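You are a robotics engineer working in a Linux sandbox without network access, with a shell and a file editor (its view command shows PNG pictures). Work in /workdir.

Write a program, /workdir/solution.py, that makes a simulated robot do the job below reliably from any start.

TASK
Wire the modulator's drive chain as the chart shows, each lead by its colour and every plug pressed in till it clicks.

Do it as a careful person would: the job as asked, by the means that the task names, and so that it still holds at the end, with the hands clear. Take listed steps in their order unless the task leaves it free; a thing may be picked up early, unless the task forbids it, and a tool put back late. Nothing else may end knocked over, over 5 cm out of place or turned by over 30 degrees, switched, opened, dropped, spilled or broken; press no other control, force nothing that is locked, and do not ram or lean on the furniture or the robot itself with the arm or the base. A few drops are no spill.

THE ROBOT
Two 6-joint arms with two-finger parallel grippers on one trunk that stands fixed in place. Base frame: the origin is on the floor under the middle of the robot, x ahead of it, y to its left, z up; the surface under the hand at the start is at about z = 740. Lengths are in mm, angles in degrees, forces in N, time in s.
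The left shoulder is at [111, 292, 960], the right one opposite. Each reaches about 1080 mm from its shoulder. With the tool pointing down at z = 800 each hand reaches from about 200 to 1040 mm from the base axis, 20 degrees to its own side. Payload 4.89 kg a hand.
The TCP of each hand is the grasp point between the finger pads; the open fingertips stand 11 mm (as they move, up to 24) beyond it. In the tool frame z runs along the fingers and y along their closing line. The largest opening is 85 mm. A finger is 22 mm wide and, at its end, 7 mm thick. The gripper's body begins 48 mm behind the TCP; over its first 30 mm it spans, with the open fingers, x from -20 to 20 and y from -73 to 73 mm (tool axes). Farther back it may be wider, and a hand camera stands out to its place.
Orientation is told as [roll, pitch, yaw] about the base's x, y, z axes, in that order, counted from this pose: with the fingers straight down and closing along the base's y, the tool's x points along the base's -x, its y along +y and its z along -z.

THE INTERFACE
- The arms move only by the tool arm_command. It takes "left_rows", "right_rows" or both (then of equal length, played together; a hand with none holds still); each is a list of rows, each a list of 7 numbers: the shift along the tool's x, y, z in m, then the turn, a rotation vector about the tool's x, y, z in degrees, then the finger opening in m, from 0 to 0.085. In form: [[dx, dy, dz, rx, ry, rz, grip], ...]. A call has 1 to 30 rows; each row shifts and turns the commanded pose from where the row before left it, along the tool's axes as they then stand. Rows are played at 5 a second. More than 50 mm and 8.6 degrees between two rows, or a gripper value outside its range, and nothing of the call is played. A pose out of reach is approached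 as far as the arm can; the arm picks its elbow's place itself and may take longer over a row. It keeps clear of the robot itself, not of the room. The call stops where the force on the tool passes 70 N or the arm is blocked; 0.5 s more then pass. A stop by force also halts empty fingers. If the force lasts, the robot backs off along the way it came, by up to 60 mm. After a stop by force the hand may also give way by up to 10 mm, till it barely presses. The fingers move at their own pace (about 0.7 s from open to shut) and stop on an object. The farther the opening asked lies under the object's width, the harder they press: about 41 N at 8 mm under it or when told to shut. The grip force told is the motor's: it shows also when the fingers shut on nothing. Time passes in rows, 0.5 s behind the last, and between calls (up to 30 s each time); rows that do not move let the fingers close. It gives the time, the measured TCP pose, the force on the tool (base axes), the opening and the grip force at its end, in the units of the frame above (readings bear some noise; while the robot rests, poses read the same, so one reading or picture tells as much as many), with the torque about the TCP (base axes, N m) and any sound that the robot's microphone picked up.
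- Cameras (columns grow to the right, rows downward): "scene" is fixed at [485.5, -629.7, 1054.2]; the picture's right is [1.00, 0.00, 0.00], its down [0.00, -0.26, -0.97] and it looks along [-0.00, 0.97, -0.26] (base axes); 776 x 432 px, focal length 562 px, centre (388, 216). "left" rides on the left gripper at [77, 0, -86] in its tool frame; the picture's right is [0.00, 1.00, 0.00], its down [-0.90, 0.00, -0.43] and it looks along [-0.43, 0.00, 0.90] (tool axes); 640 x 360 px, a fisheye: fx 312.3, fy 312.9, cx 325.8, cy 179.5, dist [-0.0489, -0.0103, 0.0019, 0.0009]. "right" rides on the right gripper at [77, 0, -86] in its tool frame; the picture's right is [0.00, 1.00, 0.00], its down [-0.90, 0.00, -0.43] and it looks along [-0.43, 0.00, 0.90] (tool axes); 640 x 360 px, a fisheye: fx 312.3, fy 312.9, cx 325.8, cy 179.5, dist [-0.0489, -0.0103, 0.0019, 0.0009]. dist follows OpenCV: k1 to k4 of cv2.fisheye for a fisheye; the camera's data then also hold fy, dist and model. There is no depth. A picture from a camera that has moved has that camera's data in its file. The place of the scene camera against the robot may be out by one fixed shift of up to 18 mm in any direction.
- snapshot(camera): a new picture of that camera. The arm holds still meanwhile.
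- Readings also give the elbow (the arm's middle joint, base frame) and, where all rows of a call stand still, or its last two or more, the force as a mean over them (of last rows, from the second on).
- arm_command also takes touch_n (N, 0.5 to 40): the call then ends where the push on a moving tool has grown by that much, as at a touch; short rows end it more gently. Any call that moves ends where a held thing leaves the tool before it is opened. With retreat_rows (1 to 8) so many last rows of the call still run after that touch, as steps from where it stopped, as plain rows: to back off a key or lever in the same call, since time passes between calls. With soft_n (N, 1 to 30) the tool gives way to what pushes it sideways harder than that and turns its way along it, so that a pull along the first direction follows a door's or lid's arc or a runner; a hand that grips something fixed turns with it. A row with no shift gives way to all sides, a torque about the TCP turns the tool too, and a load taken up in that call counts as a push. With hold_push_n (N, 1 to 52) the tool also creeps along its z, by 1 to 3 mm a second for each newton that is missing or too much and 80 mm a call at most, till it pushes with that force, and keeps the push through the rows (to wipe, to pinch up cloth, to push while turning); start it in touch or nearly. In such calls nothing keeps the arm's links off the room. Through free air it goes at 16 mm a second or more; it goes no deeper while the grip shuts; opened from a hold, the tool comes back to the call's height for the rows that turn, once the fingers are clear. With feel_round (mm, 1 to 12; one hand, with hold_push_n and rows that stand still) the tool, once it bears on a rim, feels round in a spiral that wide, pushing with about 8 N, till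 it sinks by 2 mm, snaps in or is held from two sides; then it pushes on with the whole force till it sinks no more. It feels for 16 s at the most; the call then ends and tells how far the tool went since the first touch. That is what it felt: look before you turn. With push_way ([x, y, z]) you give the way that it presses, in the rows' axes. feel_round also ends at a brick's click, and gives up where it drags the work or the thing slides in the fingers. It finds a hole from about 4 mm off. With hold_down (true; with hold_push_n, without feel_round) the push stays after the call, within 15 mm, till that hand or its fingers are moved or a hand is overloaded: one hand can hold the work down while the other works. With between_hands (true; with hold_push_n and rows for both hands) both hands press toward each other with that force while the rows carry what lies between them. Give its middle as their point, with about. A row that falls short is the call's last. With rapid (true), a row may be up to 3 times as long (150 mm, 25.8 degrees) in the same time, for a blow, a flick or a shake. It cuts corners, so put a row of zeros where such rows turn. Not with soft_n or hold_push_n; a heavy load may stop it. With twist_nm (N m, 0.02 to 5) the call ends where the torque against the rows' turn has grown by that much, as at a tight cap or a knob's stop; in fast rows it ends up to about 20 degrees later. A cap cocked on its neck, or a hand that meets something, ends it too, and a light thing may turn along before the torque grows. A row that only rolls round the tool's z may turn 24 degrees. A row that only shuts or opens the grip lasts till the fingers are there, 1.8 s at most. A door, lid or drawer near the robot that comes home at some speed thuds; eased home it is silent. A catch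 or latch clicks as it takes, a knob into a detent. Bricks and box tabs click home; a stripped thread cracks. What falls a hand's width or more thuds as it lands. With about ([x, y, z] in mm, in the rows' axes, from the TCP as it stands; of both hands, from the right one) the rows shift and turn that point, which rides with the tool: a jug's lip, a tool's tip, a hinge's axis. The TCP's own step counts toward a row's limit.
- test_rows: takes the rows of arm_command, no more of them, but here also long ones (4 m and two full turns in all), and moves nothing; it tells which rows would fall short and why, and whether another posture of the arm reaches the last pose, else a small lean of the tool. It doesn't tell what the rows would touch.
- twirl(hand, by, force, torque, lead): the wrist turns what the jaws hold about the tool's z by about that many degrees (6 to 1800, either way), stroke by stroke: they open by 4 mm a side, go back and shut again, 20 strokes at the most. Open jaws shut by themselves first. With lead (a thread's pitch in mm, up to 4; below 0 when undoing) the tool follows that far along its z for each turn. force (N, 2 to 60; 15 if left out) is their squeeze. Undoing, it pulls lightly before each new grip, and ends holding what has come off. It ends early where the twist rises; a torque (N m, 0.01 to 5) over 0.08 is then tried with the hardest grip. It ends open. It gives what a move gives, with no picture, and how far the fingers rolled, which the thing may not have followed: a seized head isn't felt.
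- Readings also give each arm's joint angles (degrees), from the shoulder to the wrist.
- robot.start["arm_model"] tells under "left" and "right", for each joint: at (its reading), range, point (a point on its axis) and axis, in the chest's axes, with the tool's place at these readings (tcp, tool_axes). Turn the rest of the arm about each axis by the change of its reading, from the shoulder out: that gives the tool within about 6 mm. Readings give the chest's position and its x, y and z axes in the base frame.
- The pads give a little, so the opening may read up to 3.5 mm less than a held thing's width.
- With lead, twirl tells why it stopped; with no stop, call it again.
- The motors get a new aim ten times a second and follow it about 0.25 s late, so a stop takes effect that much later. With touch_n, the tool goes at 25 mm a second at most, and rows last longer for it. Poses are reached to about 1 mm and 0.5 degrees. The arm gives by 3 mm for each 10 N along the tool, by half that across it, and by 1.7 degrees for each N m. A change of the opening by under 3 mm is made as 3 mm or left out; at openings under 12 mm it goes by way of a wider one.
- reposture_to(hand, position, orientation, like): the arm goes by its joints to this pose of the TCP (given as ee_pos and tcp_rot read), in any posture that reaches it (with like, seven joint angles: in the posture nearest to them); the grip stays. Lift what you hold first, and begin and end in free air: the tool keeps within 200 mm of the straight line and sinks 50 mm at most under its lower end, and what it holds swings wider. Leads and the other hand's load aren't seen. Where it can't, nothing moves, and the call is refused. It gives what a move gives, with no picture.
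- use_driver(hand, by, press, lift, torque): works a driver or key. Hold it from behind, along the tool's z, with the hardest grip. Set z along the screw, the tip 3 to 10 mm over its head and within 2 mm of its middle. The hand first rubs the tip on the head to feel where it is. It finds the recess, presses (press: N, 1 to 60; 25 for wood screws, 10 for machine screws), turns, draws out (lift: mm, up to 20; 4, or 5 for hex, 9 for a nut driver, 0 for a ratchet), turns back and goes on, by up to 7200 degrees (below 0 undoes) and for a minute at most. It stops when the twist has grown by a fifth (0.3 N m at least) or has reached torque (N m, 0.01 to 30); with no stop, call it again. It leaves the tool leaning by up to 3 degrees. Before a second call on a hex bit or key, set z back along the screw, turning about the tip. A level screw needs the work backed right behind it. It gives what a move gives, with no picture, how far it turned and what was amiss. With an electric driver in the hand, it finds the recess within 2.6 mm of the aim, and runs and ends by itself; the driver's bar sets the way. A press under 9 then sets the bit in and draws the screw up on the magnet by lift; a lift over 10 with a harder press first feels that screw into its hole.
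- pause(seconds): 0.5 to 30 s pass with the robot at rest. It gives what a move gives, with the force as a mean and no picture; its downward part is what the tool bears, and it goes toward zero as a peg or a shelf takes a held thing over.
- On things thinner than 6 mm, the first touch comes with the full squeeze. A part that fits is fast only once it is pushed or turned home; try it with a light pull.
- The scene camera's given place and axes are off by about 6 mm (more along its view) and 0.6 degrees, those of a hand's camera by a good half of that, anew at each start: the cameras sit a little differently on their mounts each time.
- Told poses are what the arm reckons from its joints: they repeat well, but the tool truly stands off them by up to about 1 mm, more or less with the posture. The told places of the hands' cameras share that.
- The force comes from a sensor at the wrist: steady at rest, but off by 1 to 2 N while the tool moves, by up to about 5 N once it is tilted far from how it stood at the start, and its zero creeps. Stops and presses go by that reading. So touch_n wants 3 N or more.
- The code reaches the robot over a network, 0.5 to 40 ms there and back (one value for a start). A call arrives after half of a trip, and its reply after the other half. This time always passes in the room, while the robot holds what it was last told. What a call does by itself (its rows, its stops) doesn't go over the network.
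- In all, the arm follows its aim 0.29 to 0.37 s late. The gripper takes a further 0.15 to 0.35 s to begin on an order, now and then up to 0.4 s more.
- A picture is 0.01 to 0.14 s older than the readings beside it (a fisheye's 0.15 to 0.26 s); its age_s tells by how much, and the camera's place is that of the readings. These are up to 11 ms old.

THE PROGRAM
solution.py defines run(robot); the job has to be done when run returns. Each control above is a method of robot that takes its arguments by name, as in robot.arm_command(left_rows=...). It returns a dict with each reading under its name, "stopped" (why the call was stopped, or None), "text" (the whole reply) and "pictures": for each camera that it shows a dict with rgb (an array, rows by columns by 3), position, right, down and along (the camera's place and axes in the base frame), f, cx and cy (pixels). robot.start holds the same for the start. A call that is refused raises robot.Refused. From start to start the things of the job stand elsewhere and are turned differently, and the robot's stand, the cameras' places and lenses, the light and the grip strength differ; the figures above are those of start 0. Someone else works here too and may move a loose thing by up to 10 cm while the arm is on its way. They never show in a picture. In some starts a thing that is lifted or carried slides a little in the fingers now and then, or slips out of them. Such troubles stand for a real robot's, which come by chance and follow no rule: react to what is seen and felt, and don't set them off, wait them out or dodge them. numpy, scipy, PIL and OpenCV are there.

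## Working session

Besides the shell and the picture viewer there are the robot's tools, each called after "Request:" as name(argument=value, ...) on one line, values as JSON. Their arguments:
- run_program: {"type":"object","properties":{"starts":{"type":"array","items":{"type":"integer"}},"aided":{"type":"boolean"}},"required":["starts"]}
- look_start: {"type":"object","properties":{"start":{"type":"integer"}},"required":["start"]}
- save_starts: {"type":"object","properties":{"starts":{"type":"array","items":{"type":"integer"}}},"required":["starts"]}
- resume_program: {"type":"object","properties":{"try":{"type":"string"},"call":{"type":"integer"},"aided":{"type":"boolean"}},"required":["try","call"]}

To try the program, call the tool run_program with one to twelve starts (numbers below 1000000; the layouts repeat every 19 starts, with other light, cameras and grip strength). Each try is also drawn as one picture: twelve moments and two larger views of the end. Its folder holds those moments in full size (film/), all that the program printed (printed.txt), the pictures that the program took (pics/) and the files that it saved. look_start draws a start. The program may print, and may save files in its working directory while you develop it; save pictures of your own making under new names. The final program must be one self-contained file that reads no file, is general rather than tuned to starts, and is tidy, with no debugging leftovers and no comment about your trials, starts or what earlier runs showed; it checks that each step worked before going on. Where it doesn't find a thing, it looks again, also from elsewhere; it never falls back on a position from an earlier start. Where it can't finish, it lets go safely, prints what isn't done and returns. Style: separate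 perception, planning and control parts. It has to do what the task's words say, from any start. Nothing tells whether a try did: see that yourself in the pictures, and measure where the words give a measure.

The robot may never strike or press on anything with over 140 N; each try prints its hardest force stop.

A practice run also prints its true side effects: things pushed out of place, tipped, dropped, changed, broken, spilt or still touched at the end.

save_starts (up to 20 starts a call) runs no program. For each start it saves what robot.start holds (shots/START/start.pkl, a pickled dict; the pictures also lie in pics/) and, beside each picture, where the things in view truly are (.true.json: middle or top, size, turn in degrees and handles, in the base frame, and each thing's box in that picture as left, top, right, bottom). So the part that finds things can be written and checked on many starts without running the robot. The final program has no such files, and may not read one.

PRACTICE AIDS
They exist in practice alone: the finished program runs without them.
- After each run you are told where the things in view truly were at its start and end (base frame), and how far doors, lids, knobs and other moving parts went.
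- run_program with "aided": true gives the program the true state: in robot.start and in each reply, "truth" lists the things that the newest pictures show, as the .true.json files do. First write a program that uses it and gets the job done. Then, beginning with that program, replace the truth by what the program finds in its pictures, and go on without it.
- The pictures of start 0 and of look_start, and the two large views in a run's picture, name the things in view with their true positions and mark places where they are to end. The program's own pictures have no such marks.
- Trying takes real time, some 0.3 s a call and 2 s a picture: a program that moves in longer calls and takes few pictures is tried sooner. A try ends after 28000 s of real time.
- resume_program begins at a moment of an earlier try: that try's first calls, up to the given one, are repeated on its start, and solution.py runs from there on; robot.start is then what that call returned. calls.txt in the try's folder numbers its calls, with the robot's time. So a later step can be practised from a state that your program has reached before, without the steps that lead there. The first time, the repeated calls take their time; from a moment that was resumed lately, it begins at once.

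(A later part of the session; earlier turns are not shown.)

```bash
cd /workdir; ls; ls runs; wc -l src/*.py dev/*.py; cat src/00_head.py src/10_geometry.py
```

```text
__pycache__
dev
pics
runs
shots
solution.py
src
start0
tmp
002_start1
003_start0
004_start0
005_start0
006_start0
007_start0
007_start11
007_start16
007_start5
007_start6
007_start9
008_start0
009_start0
009_start14
009_start8
    42 src/00_head.py
   130 src/10_geometry.py
    95 src/20_rail.py
   186 src/30_plugs.py
   107 src/40_plan.py
    90 src/50_hand.py
   244 src/60_job.py
    71 dev/base0.py
    35 dev/dbg.py
    79 dev/hand1.py
    70 dev/hand2.py
    10 dev/mont.py
    12 dev/show.py
   894 dev/sol.py
    25 dev/t_cal.py
    23 dev/t_col.py
    25 dev/t_geo.py
    29 dev/t_plug.py
    39 dev/util.py
  2206 total
"""Wires the modulator's drive chain: five coax leads, each into the two jacks that the chart gives.

The left hand does the work with its own camera. It takes a lying plug with its fingers leaning by
45 degrees, turns a quarter turn so that the pin points down, and presses it in till it clicks.
Lengths are in mm, angles in degrees, forces in N, and places in the base frame.
"""

import cv2
import numpy as np
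from scipy.optimize import least_squares
from scipy.spatial.transform import Rotation

# The modules' jacks along the rail, by their distance from the first one.
JACKS = {
    "pulser out": 0.0, "switch gate": 65.0, "switch in": 105.0, "switch out": 145.0,
    "oscillator out": 217.5, "attenuator in": 290.0, "attenuator out": 330.0,
    "amplifier in": 387.0, "amplifier out": 433.0, "load in": 505.0,
}
CHART = {
    "red": ("oscillator out", "attenuator in"),
    "yellow": ("attenuator out", "switch in"),
    "green": ("pulser out", "switch gate"),
    "blue": ("switch out", "amplifier in"),
    "white": ("amplifier out", "load in"),
}
JACK_PLACES = np.array(list(JACKS.values()))

TABLE_Z = 740.0
MODULE_HEIGHT, MODULE_DEPTH, RING_HEIGHT = 36.0, 74.0, 1.8
PLATE_HEIGHT, PLATE_DEPTH = 4.0, 104.0

# A plug, measured from its pin's tip: the gold collar, then the coloured body and its taper.
PLUG_LENGTH, PLUG_RADIUS, END_RADIUS = 40.0, 7.0, 3.5
COLLAR_FROM, COLLAR_TO, TAPER_FROM = 10.0, 15.0, 34.5
CORD_LENGTH, CORD_RADIUS = 320.0, 1.7

# The hand, in the tool frame.
CAMERA_PLACE = np.array([77.0, 0.0, -86.0])
CAMERA_PITCH = 25.5
PAD_HALF, PAD_END, WIDE_OPEN = 11.0, 24.0, 85.0
LEAN = 45.0
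GRIP_BEHIND_TIP = 31.0


# ----------------------------------------------------------------------------------------------
# Geometry
# ----------------------------------------------------------------------------------------------

UP = np.array([0.0, 0.0, 1.0])
TOOL_DOWN = np.diag([-1.0, 1.0, -1.0])


def unit(v):
    v = np.asarray(v, float)
    return v / (np.linalg.norm(v, axis=-1, keepdims=True) + 1e-12)


def heading(degrees):
    """The level unit vector at this angle from the base's x."""
    return np.array([np.cos(np.radians(degrees)), np.sin(np.radians(degrees)), 0.0])


def bearing(v):
    return float(np.degrees(np.arctan2(v[1], v[0])))


def wrap(degrees):
    return (degrees + 180.0) % 360.0 - 180.0


def tool_axes(pitch, yaw, roll=0.0):
    """The tool's axes as columns; a positive pitch leans the fingers toward the camera's side."""
    return Rotation.from_euler("xyz", [roll, pitch, yaw], degrees=True).as_matrix() @ TOOL_DOWN


def turn_between(axes_a, axes_b):
    """The rotation vector (degrees, in the axes of a) that turns a into b."""
    return Rotation.from_matrix(axes_a.T @ axes_b).as_rotvec(degrees=True)


def ramp(value, low, high):
    return np.clip((value - low) / (high - low), 0.0, 1.0)


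def hand_boxes(opening):
    """The hand as boxes (low corner, high corner) in the tool frame; the fingers' boxes come first."""
    half, end = opening / 2.0, PAD_END - 13.0 * (opening / WIDE_OPEN) ** 2
    boxes = []
    for x, y0, y1, z0, z1 in ((PAD_HALF, half, half + 7.5, end - 20, end),
                              (PAD_HALF, half, half + 12, end - 40, end - 16),
                              (15, half, half + 25, end - 62, end - 38),
                              (20, half + 8, max(half + 32, 50), end - 80, end - 50)):
        boxes += [((-x, y0, z0), (x, y1, z1)), ((-x, -y1, z0), (x, -y0, z1))]
    boxes += [((-20, -68, -100), (20, 68, -56)), ((-38, -38, -310), (38, 38, -100)),
              ((-55, -22, -122), (-34, 22, -84)), ((38, -22, -125), (100, 22, -84))]
    return np.array(boxes, float)


def box_points(box, spacing):
    ticks = [np.linspace(a, b, int(np.ceil((b - a) / spacing)) + 1) for a, b in zip(*box)]
    return np.stack(np.meshgrid(*ticks), -1).reshape(-1, 3)


class View:
    """A fisheye picture with its camera, corrected by the mount's error (shift, turn, zoom)."""

    def __init__(self, picture, mount=None):
        self.picture = picture
        self.maps = {}
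        mount = np.zeros(7) if mount is None else mount
        told = np.array([picture["right"], picture["down"], picture["along"]], float).T
        u, _, vt = np.linalg.svd(told)
        told = u @ vt
        self.eye = np.asarray(picture["position"], float) + told @ mount[:3]
        self.axes = told @ Rotation.from_rotvec(mount[3:6], degrees=True).as_matrix()
        self.focal = np.array([picture["f"], picture["fy"]], float) * (1.0 + mount[6] / 100.0)
        self.centre = np.array([picture["cx"], picture["cy"]], float)
        self.dist = np.asarray(picture["dist"], float)

    @property
    def rgb(self):
        return np.asarray(self.picture["rgb"], np.float32)

    def _stretch(self, angle):
        k, a2 = self.dist, angle * angle
        return 1.0 + a2 * (k[0] + a2 * (k[1] + a2 * (k[2] + a2 * k[3])))

    def project(self, points):
        local = (np.asarray(points, float) - self.eye) @ self.axes
        aside = np.hypot(local[..., 0], local[..., 1]) + 1e-9
        angle = np.minimum(np.arctan2(aside, local[..., 2]), 1.5)
        return self.centre + self.focal * local[..., :2] * (angle * self._stretch(angle) / aside)[..., None]

    def rays(self, pixels):
        flat = (np.asarray(pixels, float) - self.centre) / self.focal
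        radius = np.linalg.norm(flat, axis=-1) + 1e-12
        angle = radius
        for _ in range(8):
            angle = radius / self._stretch(np.minimum(angle, 1.5))
        local = np.concatenate([flat * (np.sin(angle) / radius)[..., None], np.cos(angle)[..., None]], -1)
        return local @ self.axes.T

    def on_level(self, pixels, z):
        rays = self.rays(pixels)
        return self.eye + rays * ((z - self.eye[2]) / np.minimum(rays[..., 2], -1e-3))[..., None]

    def shows(self, points, margin=4.0):
        pixels = self.project(points)
        size = np.array(self.picture["rgb"].shape[1::-1])
        inside = np.all((pixels > margin) & (pixels < size - 1 - margin), axis=-1)
        return inside & (np.linalg.norm(pixels - size / 2.0, axis=-1) < 0.485 * size[0] - margin)

    def sample(self, image, points):
        """The values of an image of this view at a grid of points in space."""
        pixels = self.project(points).astype(np.float32)
        flat = pixels.reshape(-1, pixels.shape[-2], 2) if pixels.ndim > 2 else pixels.reshape(1, -1, 2)
        values = cv2.remap(image, flat[..., 0], flat[..., 1], cv2.INTER_LINEAR)
        return values.reshape(pixels.shape[:-1] + image.shape[2:])


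def level_grid(x_range, y_range, z, step):
    """Points on a level plane; rows run along x and columns along y."""
    x, y = np.meshgrid(np.arange(*x_range, step), np.arange(*y_range, step), indexing="ij")
    return np.stack([x, y, np.full_like(x, z, dtype=float)], -1).astype(float)


def peaks(score, floor, apart):
    """Rows and columns of the local maxima above the floor, best first."""
    top = cv2.dilate(score, np.ones((2 * apart + 1, 2 * apart + 1), np.uint8))
    rows, cols = np.nonzero((score >= top) & (score > floor))
    order = np.argsort(-score[rows, cols])
    return rows[order], cols[order]
```

```bash
cd /workdir; cat src/20_rail.py src/30_plugs.py
```

```text
# ----------------------------------------------------------------------------------------------
# Perception: the rail and its jacks
# ----------------------------------------------------------------------------------------------

def jack_score(rgb, step):
    """How much each pixel of a top view looks like a dark hole inside a gold ring."""
    smooth = cv2.GaussianBlur(rgb, (0, 0), 0.8 / step)
    red, blue = smooth[..., 0], smooth[..., 2]
    gold = (red - blue) / (red + blue + 20.0)
    brighter, golden = [], []
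    for angle in np.arange(0, 360, 30):
        dx, dy = heading(angle)[:2] * 5.2 / step
        shift = np.array([[1, 0, dx], [0, 1, dy]], np.float32)
        ring = cv2.warpAffine(np.dstack([red, gold]), shift, red.shape[::-1])
        brighter.append((ring[..., 0] - red) / (ring[..., 0] + 30.0))
        golden.append(ring[..., 1])
    contrast = np.sort(brighter, axis=0)[1]
    return np.maximum(contrast, 0) * np.clip(np.median(golden, axis=0) / 0.3, 0, 1)


def find_jack_row(views):
    """The rough places of all jacks, from the row of gold rings that matches their spacing."""
    grid = level_grid((350, 950), (-300, 750), TABLE_Z + MODULE_HEIGHT, 1.0)
    score = np.max([jack_score(view.sample(view.rgb, grid), 1.0) * view.shows(grid) for view in views], axis=0)
    rows, cols = peaks(score.astype(np.float32), 0.12, 6)
    spots = grid[rows[:40], cols[:40]]
    best, best_count = None, 0.0
    for a in spots:
        for b in spots:
            span = np.linalg.norm(b - a)
            if span < 100 or b[1] > a[1]:
                continue
            gaps = JACK_PLACES[None, :] - JACK_PLACES[:, None]
            for i, j in zip(*np.nonzero(np.abs(gaps / span - 1.0) < 0.04)):
                jacks = a + np.outer((JACK_PLACES - JACK_PLACES[i]) / gaps[i, j], b - a)
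                miss = np.linalg.norm(jacks[:, None] - spots[None], axis=-1).min(axis=1)
                count = np.sum(np.clip(1.0 - (miss / 4.0) ** 2, 0, 1))
                if count > best_count:
                    best, best_count = jacks, count
    return best if best_count >= 5.0 else None


def sight_jack(view, jack, reach):
    """The pixel of the jack's middle if it shows plainly within reach of where it is expected."""
    ray = jack - view.eye
    if not view.shows(jack, 14) or -ray[2] < 0.3 * np.linalg.norm(ray):
        return None
    step, half = 0.4, reach + 10.0
    grid = level_grid((jack[0] - half, jack[0] + half), (jack[1] - half, jack[1] + half), jack[2], step)
    patch = view.sample(view.rgb, grid)
    score = jack_score(patch, step) * (np.linalg.norm(grid - jack, axis=-1) < reach)
    if score.max() < 0.25:
        return None
    middle = grid[np.unravel_index(np.argmax(score), score.shape)]
    red = patch[..., 0]
    for _ in range(4):
        off = np.linalg.norm(grid - middle, axis=-1)
        ring, hole = np.median(red[np.abs(off - 5.2) < 0.8]), red[off < 1.5].mean()
        dark = np.clip((ring - red) / max(ring - hole, 1.0) - 0.25, 0, 0.5) * (off < 4.8)
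        if dark.sum() < 1.0:
            return None
        middle = np.tensordot(dark, grid, 2) / dark.sum()
    return view.project(middle)


def calibrate(pictures, rough_jacks):
    """The camera mount's error and the jacks' places that together explain all pictures, or None."""
    def jacks_of(rail):
        return rail[:3] + np.outer(JACK_PLACES, heading(rail[3]))

    def misfit(values):
        views, jacks = [View(picture, values[:7]) for picture in pictures], jacks_of(values[7:])
        errors = [(views[k].project(jacks[j]) - pixel) / 0.4 for k, j, pixel in sightings]
        return np.concatenate(errors + [values[:7] / [4, 4, 5, 0.4, 0.4, 0.4, 0.3]])

    row = rough_jacks[-1] - rough_jacks[0]
    first = rough_jacks.mean(axis=0) - unit(row) * JACK_PLACES.mean()
    values = np.r_[np.zeros(7), first, bearing(row)]
    for reach in (12.0, 6.0, 3.0):
        sightings = []
        for k, picture in enumerate(pictures):
            view = View(picture, values[:7])
            for j, jack in enumerate(jacks_of(values[7:])):
                pixel = sight_jack(view, jack, reach) if np.linalg.norm(jack - view.eye) < 330 else None
                if pixel is not None:
                    sightings.append((k, j, pixel))
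        if len(sightings) < 14:
            return None
        fit = least_squares(misfit, values, loss="soft_l1")
        values = fit.x
    if np.median(np.abs(fit.fun[:-7])) > 1.2:
        return None
    return values[:7], jacks_of(values[7:]) - RING_HEIGHT * UP


# ----------------------------------------------------------------------------------------------
# Perception: plugs and cords
# ----------------------------------------------------------------------------------------------

def tints(rgb):
    """Log ratios of red and of blue to green, which shading hardly changes."""
    logs = np.log(rgb + 8.0)
    return np.stack([logs[..., 0] - logs[..., 1], logs[..., 2] - logs[..., 1]], -1)


def colour_maps(rgb, table_tint):
    """For each lead colour, for gold and for the bare table: how much each pixel looks like it."""
    rgb = cv2.GaussianBlur(rgb, (0, 0), 0.6)
    reddish, bluish = np.moveaxis(tints(rgb) - table_tint, -1, 0)
    lit = ramp(rgb.max(axis=-1), 22.0, 40.0)
    blue = np.log(rgb[..., 2] + 8.0)
    bare = (np.abs(reddish) < 0.1) & (bluish > -0.2) & (bluish < 0.07) & (lit > 0.99)
    level = np.median(blue[bare] if bare.any() else blue)
    bare &= blue > level - 0.7
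    for _ in range(2):
        weight = cv2.GaussianBlur(bare.astype(np.float32), (0, 0), 18) + 1e-4
        ground = (cv2.GaussianBlur(blue * bare, (0, 0), 18) + 1e-4 * level) / weight
        bare &= np.abs(blue - ground + 0.05) < 0.2
    neutral = ramp(reddish, -0.3, -0.2) * ramp(reddish, 0.1, 0.03) * ramp(bluish, -0.04, 0.04) * ramp(bluish, 0.45, 0.35)
    maps = {
        "red": ramp(reddish, 0.25, 0.7) * ramp(bluish, -0.45, -0.15) * lit,
        "yellow": ramp(bluish, -0.15, -0.5) * ramp(reddish, -0.2, -0.05) * ramp(reddish, 0.4, 0.25) * lit,
        "green": ramp(reddish, -0.12, -0.45) * ramp(bluish, 0.05, -0.1) * lit,
        "blue": ramp(bluish, 0.28, 0.55) * ramp(reddish, -0.08, -0.2) * lit,
        "white": ramp(blue - ground, 0.04, 0.2) * neutral,
        "gold": ramp(bluish, -0.12, -0.4) * ramp(reddish, -0.05, 0.08) * ramp(reddish, 0.75, 0.55) * lit,
        "orange": ramp(bluish, -0.12, -0.4) * ramp(reddish, 0.14, 0.24) * ramp(reddish, 0.75, 0.55) * lit,
        "table": ramp(np.abs(reddish), 0.16, 0.1) * ramp(np.abs(bluish + 0.04), 0.22, 0.14) * ramp(blue - ground, -0.8, -0.6),
    }
    maps["table"] = maps["table"] * (1.0 - maps["white"])
    return {name: values.astype(np.float32) for name, values in maps.items()}


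class Plug:
    """A plug's pose: its middle and the way that its pin points."""

    def __init__(self, middle, way, score=0.0):
        self.middle, self.way, self.score = np.asarray(middle, float), unit(way), float(score)

    def at(self, behind_tip):
        return self.middle + self.way * (PLUG_LENGTH / 2 - behind_tip)


def plug_templates(angle):
    """Weights on the body's colour and on gold for a plug seen from above, at 1 mm a pixel."""
    x, y = np.mgrid[-28:29, -28:29].astype(np.float32)
    way = heading(angle)
    s, t = PLUG_LENGTH / 2 - (x * way[0] + y * way[1]), np.abs(y * way[0] - x * way[1])
    radius = np.interp(s, [TAPER_FROM, PLUG_LENGTH], [PLUG_RADIUS, END_RADIUS])
    body = (s > COLLAR_TO + 1) & (s < PLUG_LENGTH - 1) & (t < radius - 1.5)
    beside = (s > COLLAR_FROM) & (s < PLUG_LENGTH + 4) & (t > radius + 1.5) & (t < 12)
    ahead = (s > 1) & (s < COLLAR_FROM - 1.5) & (t < 8)
    cord = (s > PLUG_LENGTH + 1) & (s < PLUG_LENGTH + 6) & (t < 1.6)
    collar = (s > COLLAR_FROM + 0.5) & (s < COLLAR_TO - 0.5) & (t < PLUG_RADIUS - 1)

    def mean(mask):
        return mask.astype(np.float32) / mask.sum()

    return 0.6 * mean(body) + 0.15 * mean(cord) - 0.5 * mean(beside) - 0.25 * mean(ahead), \
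        0.3 * mean(collar) - 0.15 * mean(ahead)


def spot_plugs(view, colour, x_range, y_range, z):
    """Rough poses of the plugs of one colour that lie about level at height z, best first."""
    grid = level_grid(x_range, y_range, z, 1.0)
    seen = view.shows(grid).astype(np.float32)
    body, gold = view.sample(view.maps[colour], grid) * seen, view.sample(view.maps["gold"], grid) * seen
    angles = np.arange(0, 360, 15)
    scores = np.array([cv2.filter2D(body, -1, on_body) + cv2.filter2D(gold, -1, on_gold)
                       for on_body, on_gold in map(plug_templates, angles)])
    best = scores.max(axis=0)
    return distinct([Plug(grid[r, c], heading(angles[scores[:, r, c].argmax()]), best[r, c])
                     for r, c in zip(*peaks(best, 0.55, 5))])[:5]


def distinct(plugs):
    """The plugs, best first, without those that overlap a better one."""
    kept = []
    for plug in sorted(plugs, key=lambda p: -p.score):
        body = np.array([plug.at(s) for s in (12, 20, 28, 36)])[:, None, :2]
        if all(np.linalg.norm(body - np.array([other.at(s) for s in range(6, 42, 3)])[:, :2], axis=-1).min() > 9
               for other in kept):
            kept.append(plug)
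    return kept


def plug_match(view, colour, middles, ways):
    """How well the edges of a plug at each of these poses lie on the view's colour edges (0 to 1)."""
    sight = unit(view.eye - middles)
    side = unit(np.cross(ways, sight))
    face = np.cross(side, ways)
    ahead = np.sign(np.sum(sight * ways, -1))[:, None]
    whole = view.maps.setdefault(colour + " plug", np.maximum(view.maps[colour], view.maps["gold"]))

    def value(image, s, t, height):
        s, t, height = (np.broadcast_to(v, (len(middles), np.shape(s + t)[-1]))[..., None] for v in (s, t, height))
        points = middles[:, None] + (PLUG_LENGTH / 2 - s) * ways[:, None] + t * side[:, None] + height * face[:, None]
        return view.sample(image, points)

    def edge(image, s, t, height, ds, dt):
        steps = [value(image, s - k * ds, t - k * dt, height) - value(image, s + k * ds, t + k * dt, height)
                 for k in (0.6, 1.5)]
        return np.mean(steps, axis=(0, 2))

    s = np.tile(np.arange(COLLAR_FROM + 1.5, PLUG_LENGTH, 2.0), 2)
    sign = np.repeat([-1.0, 1.0], len(s) // 2)
    sides = edge(whole, s, sign * np.interp(s, [TAPER_FROM, PLUG_LENGTH], [PLUG_RADIUS, END_RADIUS]), 0.0, 0.0, sign)
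    t = np.array([-5.5, -4.5, -3.5, -2.5, 2.5, 3.5, 4.5, 5.5])
    arc = np.sqrt(PLUG_RADIUS ** 2 - t ** 2)
    front = edge(whole, np.full(8, COLLAR_FROM), t, -ahead * arc, -1.0, 0.0)
    seam = edge(view.maps["orange" if colour == "yellow" else "gold"], np.full(8, COLLAR_TO), t, arc, 1.0, 0.0)
    if colour != "yellow":
        seam = (seam + edge(view.maps[colour], np.full(8, COLLAR_TO), t, arc, -1.0, 0.0)) / 2
    return 0.6 * sides + 0.2 * front + 0.2 * seam


def fit_plug(views, colour, guess, free_height):
    """The pose near the guess that best matches the views; one view fits a level plug at the guess's height."""
    def poses(values):
        yaw, rise = np.radians(values[:, 3]), np.radians(values[:, 4])
        return values[:, :3], np.stack([np.cos(yaw) * np.cos(rise), np.sin(yaw) * np.cos(rise), np.sin(rise)], -1)

    best = np.array([*guess.middle, bearing(guess.way), np.degrees(np.arcsin(guess.way[2]))])
    spread = np.array([2.5, 2.5, 3.0 * free_height, 7.0, 9.0 * free_height])
    random = np.random.default_rng(0)
    for _ in range(9):
        trials = best + spread * random.standard_normal((250, 5))
        trials[0] = best
        scores = np.mean([plug_match(view, colour, *poses(trials)) for view in views], axis=0)
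        top = np.argsort(-scores)[:8]
        best, spread = trials[top].mean(axis=0), spread * 0.7
    middle, way = poses(best[None])
    return Plug(middle[0], way[0], scores[top[0]])


def finger_mask(view, place, axes, opening):
    """1 where the view is free of the hand's own fingers and inside the lens' circle."""
    height, width = view.picture["rgb"].shape[:2]
    mask = np.zeros((height, width), np.uint8)
    cv2.circle(mask, (width // 2, height // 2), int(0.48 * width), 1, -1)
    for box in hand_boxes(opening)[:8]:
        pixels = view.project(place + box_points(box + [[-1.5] * 3, [1.5] * 3], 12.0) @ axes.T)
        cv2.fillConvexPoly(mask, cv2.convexHull(np.round(pixels).astype(np.int32)), 0)
    return mask.astype(np.float32)


class TopView:
    """Colour maps of a level patch, each point taken from the view that sees it most squarely."""

    def __init__(self, views, x_range, y_range, z, step):
        self.grid, self.step = level_grid(x_range, y_range, z, step), step
        steep = np.array([unit(view.eye - self.grid)[..., 2] * (view.sample(view.maps["open"], self.grid) > 0.99)
                          for view in views])
        choice, self.seen = steep.argmax(axis=0), steep.max(axis=0) > 0.3
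        self.maps = {}
        for name in (*CHART, "table"):
            layers = np.array([view.sample(view.maps[name], self.grid) for view in views])
            self.maps[name] = np.take_along_axis(layers, choice[None], 0)[0] * self.seen

    def cells(self, points):
        index = np.round((np.asarray(points)[..., :2] - self.grid[0, 0, :2]) / self.step).astype(int)
        index = np.clip(index, 0, np.array(self.grid.shape[:2]) - 1)
        return index[..., 0], index[..., 1]

    def footprint(self, plugs, margin):
        mask = np.zeros(self.grid.shape[:2], np.uint8)
        for plug in plugs:
            ends = [tuple(int(v) for v in self.cells(plug.at(s))[::-1]) for s in (5, PLUG_LENGTH - 5)]
            cv2.line(mask, *ends, 1, int(2 * (PLUG_RADIUS + margin) / self.step))
        return mask > 0

    def distance_to(self, mask):
        return cv2.distanceTransform((~mask).astype(np.uint8), cv2.DIST_L2, 5) * self.step

    def bulky(self, plugs):
        """Where something stands that is wider than any plug or cord."""
        other = ((self.maps["table"] < 0.5) & self.seen & ~self.footprint(plugs, 5.0)).astype(np.uint8)
        size = int(15 / self.step) | 1
        return cv2.morphologyEx(other, cv2.MORPH_OPEN, np.ones((size, size), np.uint8)) > 0
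```

```bash
cd /workdir; cat src/40_plan.py src/50_hand.py src/60_job.py dev/dbg.py dev/build.sh dev/show.py
```

```text
# ----------------------------------------------------------------------------------------------
# Planning
# ----------------------------------------------------------------------------------------------

def viewpoint(target, distance, pitch, yaw=0.0, slant=None):
    """A hand pose whose camera stands at this distance from the target, its line of sight slanted
    from the vertical away from the camera's side; by default the target is in the picture's middle."""
    slant = CAMERA_PITCH - pitch if slant is None else slant
    sight = np.sin(np.radians(slant)) * heading(yaw) - np.cos(np.radians(slant)) * UP
    axes = tool_axes(pitch, yaw)
    return target - distance * sight - axes @ CAMERA_PLACE, axes


class Bench:
    """The rail's place, what has been plugged in, and the room that the hand has."""

    def __init__(self, jacks):
        self.jacks = dict(zip(JACKS, jacks))
        self.origin = jacks[0] - MODULE_HEIGHT * UP
        self.along = unit(jacks[-1] - jacks[0])
        self.back = np.cross(UP, self.along)
        self.yaw = bearing(self.back)
        self.table_z = float(self.origin[2])
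        self.plugged = {}
        self.clutter = None

    def point(self, along, back, height=0.0):
        return self.origin + along * self.along + back * self.back + height * UP

    def local(self, points):
        """Distances along the rail, behind the row of jacks and above the table."""
        offset = np.asarray(points) - self.origin
        return offset @ self.along, offset @ self.back, offset[..., 2]

    def ground(self, points):
        """The height of the table, the plate or the modules under these points."""
        along, back, _ = self.local(points)
        beyond = np.abs(along - JACK_PLACES[-1] / 2) - JACK_PLACES[-1] / 2
        plate = (np.abs(back) < PLATE_DEPTH / 2) & (beyond < 55)
        module = (np.abs(back) < MODULE_DEPTH / 2) & (beyond < 31)
        return self.table_z + np.where(module, MODULE_HEIGHT, plate * PLATE_HEIGHT)

    def room(self, place, axes, opening):
        """How far the hand at this pose stays from modules, plugged-in plugs, chart, wall and clutter."""
        points = place + np.vstack([box_points(box, 14.0) for box in hand_boxes(opening)]) @ axes.T
        along, back, height = self.local(points)
        beyond = np.abs(along - JACK_PLACES[-1] / 2) - JACK_PLACES[-1] / 2
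        gaps = [np.max([np.abs(back) - MODULE_DEPTH / 2, beyond - 31, height - MODULE_HEIGHT + 4], axis=0),
                np.maximum(70 + 0.5 * height - back, height - 290),
                along + 230]
        for name in self.plugged:
            aside = np.hypot(along - JACKS[name], back)
            gaps.append(np.maximum(aside - PLUG_RADIUS - 2, height - MODULE_HEIGHT - PLUG_LENGTH))
        if self.clutter is not None:
            top, distance = self.clutter
            gaps.append(np.maximum(distance[top.cells(points)], height - 55))
        return float(np.min(gaps))


class Grasp:
    """A pose at which the pads' lowest edge, as they shut, lies at a point beside a plug or cord."""

    def __init__(self, point, pitch, yaw, opening):
        self.point, self.pitch, self.yaw, self.opening = np.asarray(point, float), pitch, yaw, opening
        self.axes = tool_axes(pitch, yaw)
        self.edge = np.array([-PAD_HALF * np.sign(pitch), 0.0, PAD_END])
        self.place = self.point - self.axes @ self.edge


def leaning_grasp(plug, ground):
    """The grasp from which a quarter turn of the hand brings the pin straight down."""
    point = plug.at(GRIP_BEHIND_TIP)
    return Grasp([*point[:2], ground], LEAN, bearing(-plug.way), 24.0)


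def crowding(top, plug, from_tip, to_tip, out_to):
    """The area (square mm) beside a plug, where the fingers are to go, that isn't bare table."""
    s, t = np.meshgrid(np.arange(from_tip, to_tip, 1.0), np.arange(PLUG_RADIUS + 2.0, out_to, 1.0))
    side = unit(np.cross(UP, plug.way))
    points = plug.at(s[..., None])[None] + np.array([-1, 1])[:, None, None, None] * t[..., None] * side
    leads = np.max([top.maps[colour] for colour in CHART], axis=0)
    return float(np.sum(leads[top.cells(points)] > 0.45))


def landing_spot(bench, top, ignore, anchor, toward):
    """A free spot of the table, in the cord's reach of the anchor, for a plug to be taken from."""
    taken = np.max([top.maps[colour] for colour in CHART if colour not in ignore], axis=0) > 0.4
    free = top.distance_to(taken | ~top.seen | top.bulky([]))
    best, best_cost = None, np.inf
    for along in np.arange(-40.0, JACK_PLACES[-1] + 20, 10.0):
        for back in np.arange(-250.0, -165.0, 10.0):
            spot = bench.point(along, back)
            if anchor is not None and np.linalg.norm((spot - anchor)[:2]) > 235:
                continue
            strip = np.array([bench.point(along, back + d) for d in (-25, 0, 25, 50)])
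            cost = np.linalg.norm(spot[:2] - toward[:2]) / 8 - 2 * min(free[top.cells(strip)].min(), 40)
            if cost < best_cost:
                best, best_cost = spot, cost
    return best


def search_pattern():
    """Offsets (behind, along) at which to try a pin, likeliest first."""
    offsets = [np.array([back, along]) for back in np.arange(-7.5, 7.6, 2.5) for along in (0.0, -2.5, 2.5)]
    return sorted(offsets, key=lambda offset: np.hypot(offset[0], 2.2 * offset[1]))


# ----------------------------------------------------------------------------------------------
# Control: one hand
# ----------------------------------------------------------------------------------------------

class Hand:
    """Moves one arm through poses in the base frame and keeps its last readings."""

    def __init__(self, robot, side):
        self.robot, self.side = robot, side
        self.heard = []
        self._read(robot.start)
        self.opening = min(self.width, WIDE_OPEN)
        self.aim, self.aim_axes = self.place.copy(), self.axes.copy()

    def _read(self, reply):
        self.reply = reply
        roll, pitch, yaw = reply[self.side + "_tcp_rot"]
        self.place = np.array(reply[self.side + "_ee_pos"], float)
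        self.axes = tool_axes(pitch, yaw, roll)
        self.force = np.array(reply.get(self.side + "_mean force", reply[self.side + "_wrist_force"]), float)
        self.width = float(reply[self.side + "_width"])
        if reply.get("heard"):
            self.heard.append(str(reply["heard"]))

    def _rows(self, poses, step, turn_step):
        """Rows through these poses, each with the pose where it ends."""
        rows, place, axes = [], self.aim, self.aim_axes
        for goal, goal_axes in poses:
            shift, turn = goal - place, turn_between(axes, goal_axes)
            count = int(max(1, np.ceil(np.linalg.norm(shift) / step), np.ceil(np.linalg.norm(turn) / turn_step)))
            for _ in range(count):
                row = [*(axes.T @ shift / count / 1000.0), *(turn / count), self.opening / 1000.0]
                place = place + shift / count
                axes = axes @ Rotation.from_rotvec(turn / count, degrees=True).as_matrix()
                rows.append(([float(v) for v in row], place, axes))
        return rows

    def _resume(self, rows):
        """Takes up the commanded pose that a stopped call has left."""
        if "row's line" not in self.reply["stopped"]:
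            self.aim, self.aim_axes = self.place.copy(), self.axes.copy()
            return
        poses = [(self.aim, self.aim_axes)] + [row[1:] for row in rows]
        stops = []
        for (start, axes), (end, end_axes) in zip(poses, poses[1:]):
            part = np.clip((self.place - start) @ (end - start) / max((end - start) @ (end - start), 1e-9), 0, 1)
            turn = Rotation.from_rotvec(part * turn_between(axes, end_axes), degrees=True).as_matrix()
            stops.append((start + part * (end - start), axes @ turn))
        self.aim, self.aim_axes = min(stops, key=lambda stop: np.linalg.norm(stop[0] - self.place))

    def follow(self, poses, step=40.0, turn_step=8.0, rest=0, loaded=False, **options):
        """Goes through the poses and rests for some rows; False if it was stopped or fell short."""
        rows = self._rows(poses, step, turn_step)
        rows += [([0.0] * 6 + [self.opening / 1000.0], *rows[-1][1:])] * rest
        for first in range(0, len(rows), 30):
            part = rows[first:first + 30]
            self._read(self.robot.arm_command(**{self.side + "_rows": [row[0] for row in part]}, **options))
            if self.reply["stopped"]:
                self._resume(part)
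                return False
            self.aim, self.aim_axes = part[-1][1:]
        miss = np.linalg.norm(self.place - self.aim), np.linalg.norm(turn_between(self.axes, self.aim_axes))
        if not loaded and (miss[0] > 4.0 or miss[1] > 2.0):
            self.aim, self.aim_axes = self.place.copy(), self.axes.copy()
            return miss[0] < 10.0 and miss[1] < 5.0
        return True

    def move(self, place, axes=None, **options):
        return self.follow([(np.asarray(place, float), self.aim_axes if axes is None else axes)], **options)

    def shift(self, by, **options):
        return self.move(self.aim + by, **options)

    def feel(self, by, newtons, step=1.5):
        """Moves slowly; True if it met something on the way."""
        self.shift(by, step=step, touch_n=newtons)
        return bool(self.reply["stopped"])

    def grip(self, opening, loaded=False):
        self.opening = opening
        self.shift(np.zeros(3), rest=2, loaded=loaded)

    def reaches(self, poses):
        rows = [row[0] for row in self._rows(poses, 300.0, 60.0)]
        return "fall short" not in self.robot.test_rows(**{self.side + "_rows": rows})["text"]

    def picture(self):
        return self.robot.snapshot(camera=self.side)["pictures"][self.side]


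# ----------------------------------------------------------------------------------------------
# Control: the job
# ----------------------------------------------------------------------------------------------

class Job:
    def __init__(self, robot):
        self.hand, self.idle_hand = Hand(robot, "left"), Hand(robot, "right")
        self.mount = self.bench = self.table_tint = self.top = None
        self.plugs = {}
        self.aim_errors = []

    def look(self):
        hand = self.hand
        view = View(hand.picture(), self.mount)
        if self.table_tint is None:
            strip = np.array([[self.bench.point(along, back) for along in range(0, 500, 5)]
                              for back in range(-280, -80, 5)])
            self.table_tint = np.median(tints(view.sample(view.rgb, strip))[view.shows(strip)], axis=0)
        view.maps = colour_maps(view.rgb, self.table_tint)
        view.maps["open"] = finger_mask(view, hand.place, hand.axes, min(hand.width, WIDE_OPEN))
        return view

    def travel(self, place, axes, opening=None):
        """Goes to a pose with an empty hand, by way of a height that clears everything on the bench."""
        hand, safe = self.hand, TABLE_Z + 150.0
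        hand.opening = hand.opening if opening is None else opening
        poses = [(place, axes)]
        if np.linalg.norm((place - hand.aim)[:2]) > 110:
            poses = [(np.r_[p[:2], safe], a) for p, a in ((hand.aim, hand.aim_axes), (place, axes)) if p[2] < safe] + poses
        return hand.follow(poses, rest=2)

    def find_rail(self):
        views = []
        for x, y in ((560, 300), (640, 120), (700, 300), (500, 120)):
            self.travel(np.array([x, y, 1030.0]), tool_axes(10, 0))
            views.append(View(self.hand.picture()))
            rough = find_jack_row(views[-1:])
            rough = find_jack_row(views) if rough is None else rough
            if rough is None:
                continue
            yaw, pictures = bearing(np.cross(UP, rough[-1] - rough[0])), []
            for index, pitch, turn, slant in ((1, 20, 0, None), (2, -35, 0, 45), (3, 5, 50, None), (5, 30, 0, -15),
                                              (7, 5, -50, None), (7, -35, 0, 45), (8, 15, 0, None)):
                self.travel(*viewpoint(rough[index], 205.0, pitch, yaw + turn, slant))
                pictures.append(self.hand.picture())
            found = calibrate(pictures, rough)
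            if found is not None:
                self.mount, self.bench = found[0], Bench(found[1])
                note("rail", found[1][0], self.bench.yaw, "mount", self.mount)
                return True
        return False

    def survey(self):
        bench, views = self.bench, []
        stations = sorted((0.0, 250.0, 500.0), key=lambda a: np.linalg.norm(bench.point(a, -150) - self.hand.aim))
        stations = sorted(stations, reverse=stations.index(500.0) < stations.index(0.0))
        for along in stations:
            self.travel(*viewpoint(bench.point(along, -170), 360.0, 18, bench.yaw, 0), WIDE_OPEN)
            views.append(self.look())
        corners = np.array([bench.point(along, back) for along in (-150, 720) for back in (-330, 90)])
        (x0, y0, _), (x1, y1, _) = corners.min(axis=0), corners.max(axis=0)
        self.top = TopView(views, (x0, x1), (y0, y1), bench.table_z + CORD_RADIUS, 1.0)
        for colour in CHART:
            found = []
            for view in views if sum(c == colour for c in bench.plugged.values()) < 2 else []:
                for rough in spot_plugs(view, colour, (x0, x1), view.eye[1] + np.array([-190, 190]),
                                        bench.table_z + PLUG_RADIUS):
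                    if bench.local(rough.middle)[1] < -60:
                        plug = fit_plug([view], colour, rough, False)
                        plug.score += rough.score
                        found.append(plug)
            self.plugs[colour] = [plug for plug in distinct(found) if plug.score > 1.05][:2]
        bulky = self.top.bulky(sum(self.plugs.values(), []))
        along, back, _ = bench.local(self.top.grid)
        bulky &= (back > -300) & (along > -100) & ((back < -70) | (along > JACK_PLACES[-1] + 70))
        bench.clutter = self.top, self.top.distance_to(bulky)
        note("survey", {c: [(p.middle[:2], bearing(-p.way), p.score) for p in v] for c, v in self.plugs.items()})

    def inspect(self, colour, rough):
        """The pose of a plug from two near views, and the table around it."""
        bench, views, plug = self.bench, [], rough
        for aside in (80.0, 0.0):
            side = unit(np.cross(UP, plug.way))
            side *= np.sign(side @ (bench.point(250, -200) - plug.middle)) or 1.0
            place, axes = viewpoint(plug.middle + aside * side, 195.0, 20, bench.yaw, 0)
            while bench.room(place, axes, WIDE_OPEN) < 20 and place[2] < TABLE_Z + 300:
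                place = place + 10 * UP
            self.travel(place, axes, WIDE_OPEN)
            views.append(self.look())
        x, y, z = plug.middle
        near = spot_plugs(views[1], colour, (x - 60, x + 60), (y - 60, y + 60), z)
        near = [p for p in near if np.linalg.norm(p.middle - plug.middle) < 12]
        if not near:
            return None, None
        plug = fit_plug(views, colour, near[0], True)
        note("inspect", colour, plug.middle, bearing(-plug.way), "rise", np.degrees(np.arcsin(plug.way[2])), plug.score)
        return plug, TopView(views[1:], (x - 110, x + 110), (y - 110, y + 110), bench.table_z + CORD_RADIUS, 0.5)

    def take(self, colour, plug):
        """Takes a lying plug with leaning fingers; gives its pose in the tool frame."""
        hand, bench = self.hand, self.bench
        grasp = leaning_grasp(plug, bench.table_z)
        hand.opening = 30.0
        hand.follow([(grasp.place + 70 * UP, grasp.axes), (grasp.place + 22 * UP, grasp.axes)], rest=2)
        level = Plug([*plug.middle[:2], bench.table_z + PLUG_RADIUS], plug.way * [1, 1, 0])
        again = fit_plug([self.look()], colour, level, False)
        note("hover", again.middle - plug.middle, wrap(bearing(again.way) - bearing(plug.way)), again.score)
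        if again.score < 0.3 or np.linalg.norm(again.middle - level.middle) > 3:
            return None
        hand.opening = grasp.opening
        hand.shift(grasp.place + 6 * UP - hand.place, step=10)
        touched = hand.feel(-11 * UP, 4)
        ground = (hand.place + hand.axes @ grasp.edge)[2]
        note("touch", touched, ground, hand.place - grasp.place)
        hand.shift(0.8 * UP)
        hand.grip(0.0)
        note("grip", hand.width, hand.reply["left_gripper_force"], (hand.place + hand.axes @ grasp.edge)[2])
        self.look()
        middle = hand.axes.T @ (np.r_[plug.middle[:2], ground + PLUG_RADIUS] - hand.place)
        return Plug(middle * [1, 0, 1], hand.axes.T @ level.way * [1, 0, 1])

    def upright(self, held, yaw=0.0):
        """The tool axes with which the held plug points straight down."""
        return tool_axes(-np.degrees(np.arctan2(held.way[0], held.way[2])), self.bench.yaw + yaw)

    def carry_first(self, held, name, partner, other, colour):
        hand, bench = self.hand, self.bench
        axes, jack = self.upright(held), bench.jacks[name]
        tip = axes @ held.at(0)
        side = np.sign(JACKS[partner] - JACKS[name])
        spot = landing_spot(bench, self.top, [colour], jack, bench.point(JACKS[name] + 100 * side, -200))
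        note("landing", spot)
        half = tool_axes(0, bench.yaw)
        hand.shift(50 * UP, step=15)
        self.look()
        over = np.r_[other.at(60)[:2], bench.table_z + 300]
        hand.follow([(over, half), (over + 120 * UP, half), (spot + 420 * UP, half)], step=30, rest=3)
        self.look()
        way = unit((jack - spot) * [1, 1, 0])
        hand.follow([(spot + 345 * UP + 10 * way, half), (spot + 280 * UP + 70 * way, half),
                     (spot + 190 * UP + 140 * way, axes), (jack + 60 * UP - tip - 20 * way, axes),
                     (jack + 20 * UP - tip, axes)], step=20, turn_step=6, rest=2)

    def carry_second(self, held, name, partner):
        hand, bench = self.hand, self.bench
        axes, jack = self.upright(held), bench.jacks[name]
        tip = axes @ held.at(0)
        span = JACKS[name] - JACKS[partner]
        hand.shift(30 * UP, step=15)
        self.look()
        if abs(span) < 120:
            path = [(JACKS[name], -90, 170), (JACKS[name], 20, 230), (JACKS[name], 60, 200), (JACKS[name], 60, 110),
                    (JACKS[name], 25, 75)]
        else:
            path = [(JACKS[partner] + 0.6 * span, -90, 150), (JACKS[partner] + 0.6 * span, 20, 190),
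                    (JACKS[partner] + 0.65 * span, 55, 170), (JACKS[partner] + 0.85 * span, 50, 110), (JACKS[name], 15, 85)]
        hand.follow([(bench.point(*p) - tip, axes) for p in path] + [(jack + 20 * UP - tip, axes)], step=20, turn_step=6, rest=2)

    def press_in(self, held, name):
        """Feels for the hole with the pin and presses the plug in; True once it has clicked."""
        hand, bench = self.hand, self.bench
        jack = bench.jacks[name]
        give = hand.axes @ np.diag([0.15, 0.15, 0.3]) @ hand.axes.T
        bias = np.median(self.aim_errors, axis=0) if self.aim_errors else np.zeros(3)

        def tip():
            return hand.place + hand.axes @ held.at(0) - jack

        self.look()
        for offset in search_pattern()[:9]:
            goal = bias + offset[0] * bench.back + offset[1] * bench.along
            hand.shift((goal + 4 * UP - tip()), step=6, rest=2)
            if np.linalg.norm((goal - tip())[:2]) > 0.6:
                hand.shift((goal - tip()) * [1, 1, 0], rest=2)
            rest = hand.force.copy()
            if not offset.any():
                self.look()
            note(" probe", offset, tip(), rest)
            hand.heard.clear()
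            hand.feel(-14 * UP, 5, 1.2)
            push = np.zeros(3)
            for _ in range(16):
                hand.shift(give @ (6.0 * -UP + 0.7 * push * [1, 1, 0]), rest=2, loaded=True)
                push = hand.force - rest
                note("   push", tip(), push, hand.heard)
                if "snap" in " ".join(hand.heard):
                    self.aim_errors.append(tip() * [1, 1, 0])
                    hand.shift(give @ push, rest=2, loaded=True)
                    return True
                if push[2] > 9 and tip()[2] > -2.2 or push[2] > 42 or tip()[2] < -14.5:
                    break
            hand.shift(give @ push, loaded=True)
            if tip()[2] < -2.2:
                return False
            hand.shift((4 - tip()[2]) * UP, step=4)
        return False

    def let_go(self):
        hand = self.hand
        self.look()
        hand.grip(24.0)
        hand.shift(-55 * hand.aim_axes[:, 2], step=12, rest=1)
        self.look()
        hand.shift(70 * UP - 30 * self.bench.back, step=25)

    def run(self):
        self.idle_hand.move([380.0, -560.0, 1080.0], tool_axes(0, 0))
        if not self.find_rail():
            return
        for colour, names in CHART.items():
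            for first, (name, partner) in ((True, names), (False, names[::-1])):
                self.survey()
                options = []
                for rough in self.plugs[colour]:
                    grasp = leaning_grasp(rough, self.bench.table_z)
                    options.append((crowding(self.top, rough, 22, 42, 21), self.bench.room(grasp.place, grasp.axes, 24), rough))
                note("options", colour, name, [o[:2] for o in options])
                options = [o for o in options if o[1] > 3]
                if not options:
                    break
                plug, site = self.inspect(colour, min(options, key=lambda o: o[0])[2])
                held = self.take(colour, plug) if plug else None
                if held is None:
                    break
                if first:
                    other = max(self.plugs[colour], key=lambda p: np.linalg.norm(p.middle - plug.middle))
                    self.carry_first(held, name, partner, other, colour)
                else:
                    self.carry_second(held, name, partner)
                note("carried", self.hand.width, self.hand.force, self.hand.reply["stopped"], self.hand.heard)
                done = self.hand.width > 10 and self.press_in(held, name)
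                note("RESULT", colour, name, done)
                self.let_go()
                self.bench.plugged[name] = colour
        self.survey()
        for along in (120, 380):
            self.travel(*viewpoint(self.bench.point(along, 0, 36), 260.0, 10, self.bench.yaw, 10))
            self.look()


def run(robot):
    Job(robot).run()


import sys as _sys, traceback as _tb, pickle as _pk
_log=open('log.txt','w',buffering=1); _state={'t':0,'calls':0,'pic':0,'truth':None}
def _f(v):
    if isinstance(v,(float,np.floating)): return '%.2f'%v if abs(v)<2 else '%.1f'%v
    if isinstance(v,(np.ndarray,list,tuple)): return '['+' '.join(_f(x) for x in v)+']'
    if isinstance(v,dict): return '{'+', '.join(f'{k}:{_f(x)}' for k,x in v.items())+'}'
    return str(v)
def note(*a):
    print('t%.0f c%d p%d'%(_state['t'],_state['calls'],_state['pic']),*[_f(x) for x in a],file=_log)
class _Spy:
    def __init__(s,r): s.r=r; s.start=r.start; s.Refused=r.Refused
    def __getattr__(s,n):
        def call(**k):
            r=getattr(s.r,n)(**k); _state['calls']+=1; _state['t']=r.get('t',_state['t'])
            if n=='snapshot':
                _state['pic']+=1
                _shots.append({'n':_state['pic'],'call':_state['calls'],'truth':r.get('truth'),'last':_state.get('last'),'cam':k['camera']})
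            if n=='arm_command':
                _state['last']={a:b for a,b in r.items() if a.startswith('left_')}
                odd=[(a,b) for a,b in r.items() if not a.startswith(('left_','right_','chest','left joints','right joints','hardest','stops so')) and a not in('text','truth','pictures','t','stopped')]
                if odd or (r['stopped'] and 'as was asked' not in r['stopped']): note('   !',r['stopped'],odd)
            return r
        return call
_shots=[]
_run=run
def run(robot):
    import builtins
    _p=builtins.print
    try: _run(_Spy(robot))
    except Exception:
        _log.write(_tb.format_exc()); _p(_tb.format_exc()[-600:])
    _pk.dump(_shots,open('shots.pkl','wb'))
    _p(' '.join(l.split('RESULT')[1].strip()+';' for l in open('log.txt') if 'RESULT' in l))
#!/bin/bash
# usage: build.sh [extra files]
cd /workdir; cat src/*.py "$@" > solution.py; cat src/*.py > dev/sol.py; python3 -m py_compile solution.py
import sys,glob,cv2,numpy as np
run=sys.argv[1]; cols=int(sys.argv[2]); sc=float(sys.argv[3])
fs=sorted([f for f in glob.glob(f'/workdir/runs/{run}/pics/*.png') if not f.split('/')[-1].startswith('000_')],key=lambda f:int(f.split('/')[-1].split('_')[0]))
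ims=[]
for a in sys.argv[4:]:
    if ':' in a:
        r,a=a.split(':'); g=sorted([f for f in glob.glob(f'/workdir/runs/{r}/pics/*.png') if not f.split('/')[-1].startswith('000_')],key=lambda f:int(f.split('/')[-1].split('_')[0]))
    else: g=fs; r=''
    n=int(a); im=cv2.imread(g[n-1 if n>0 else n]); im=cv2.resize(im,(int(640*sc),int(360*sc)),interpolation=cv2.INTER_AREA if sc<1 else cv2.INTER_CUBIC)
    cv2.putText(im,r+' '+a,(5,18),0,0.6,(255,0,255),2); ims.append(im)
while len(ims)%cols: ims.append(np.zeros_like(ims[0]))
cv2.imwrite('/workdir/tmp/a.png',np.vstack([np.hstack(ims[i:i+cols]) for i in range(0,len(ims),cols)]))
```

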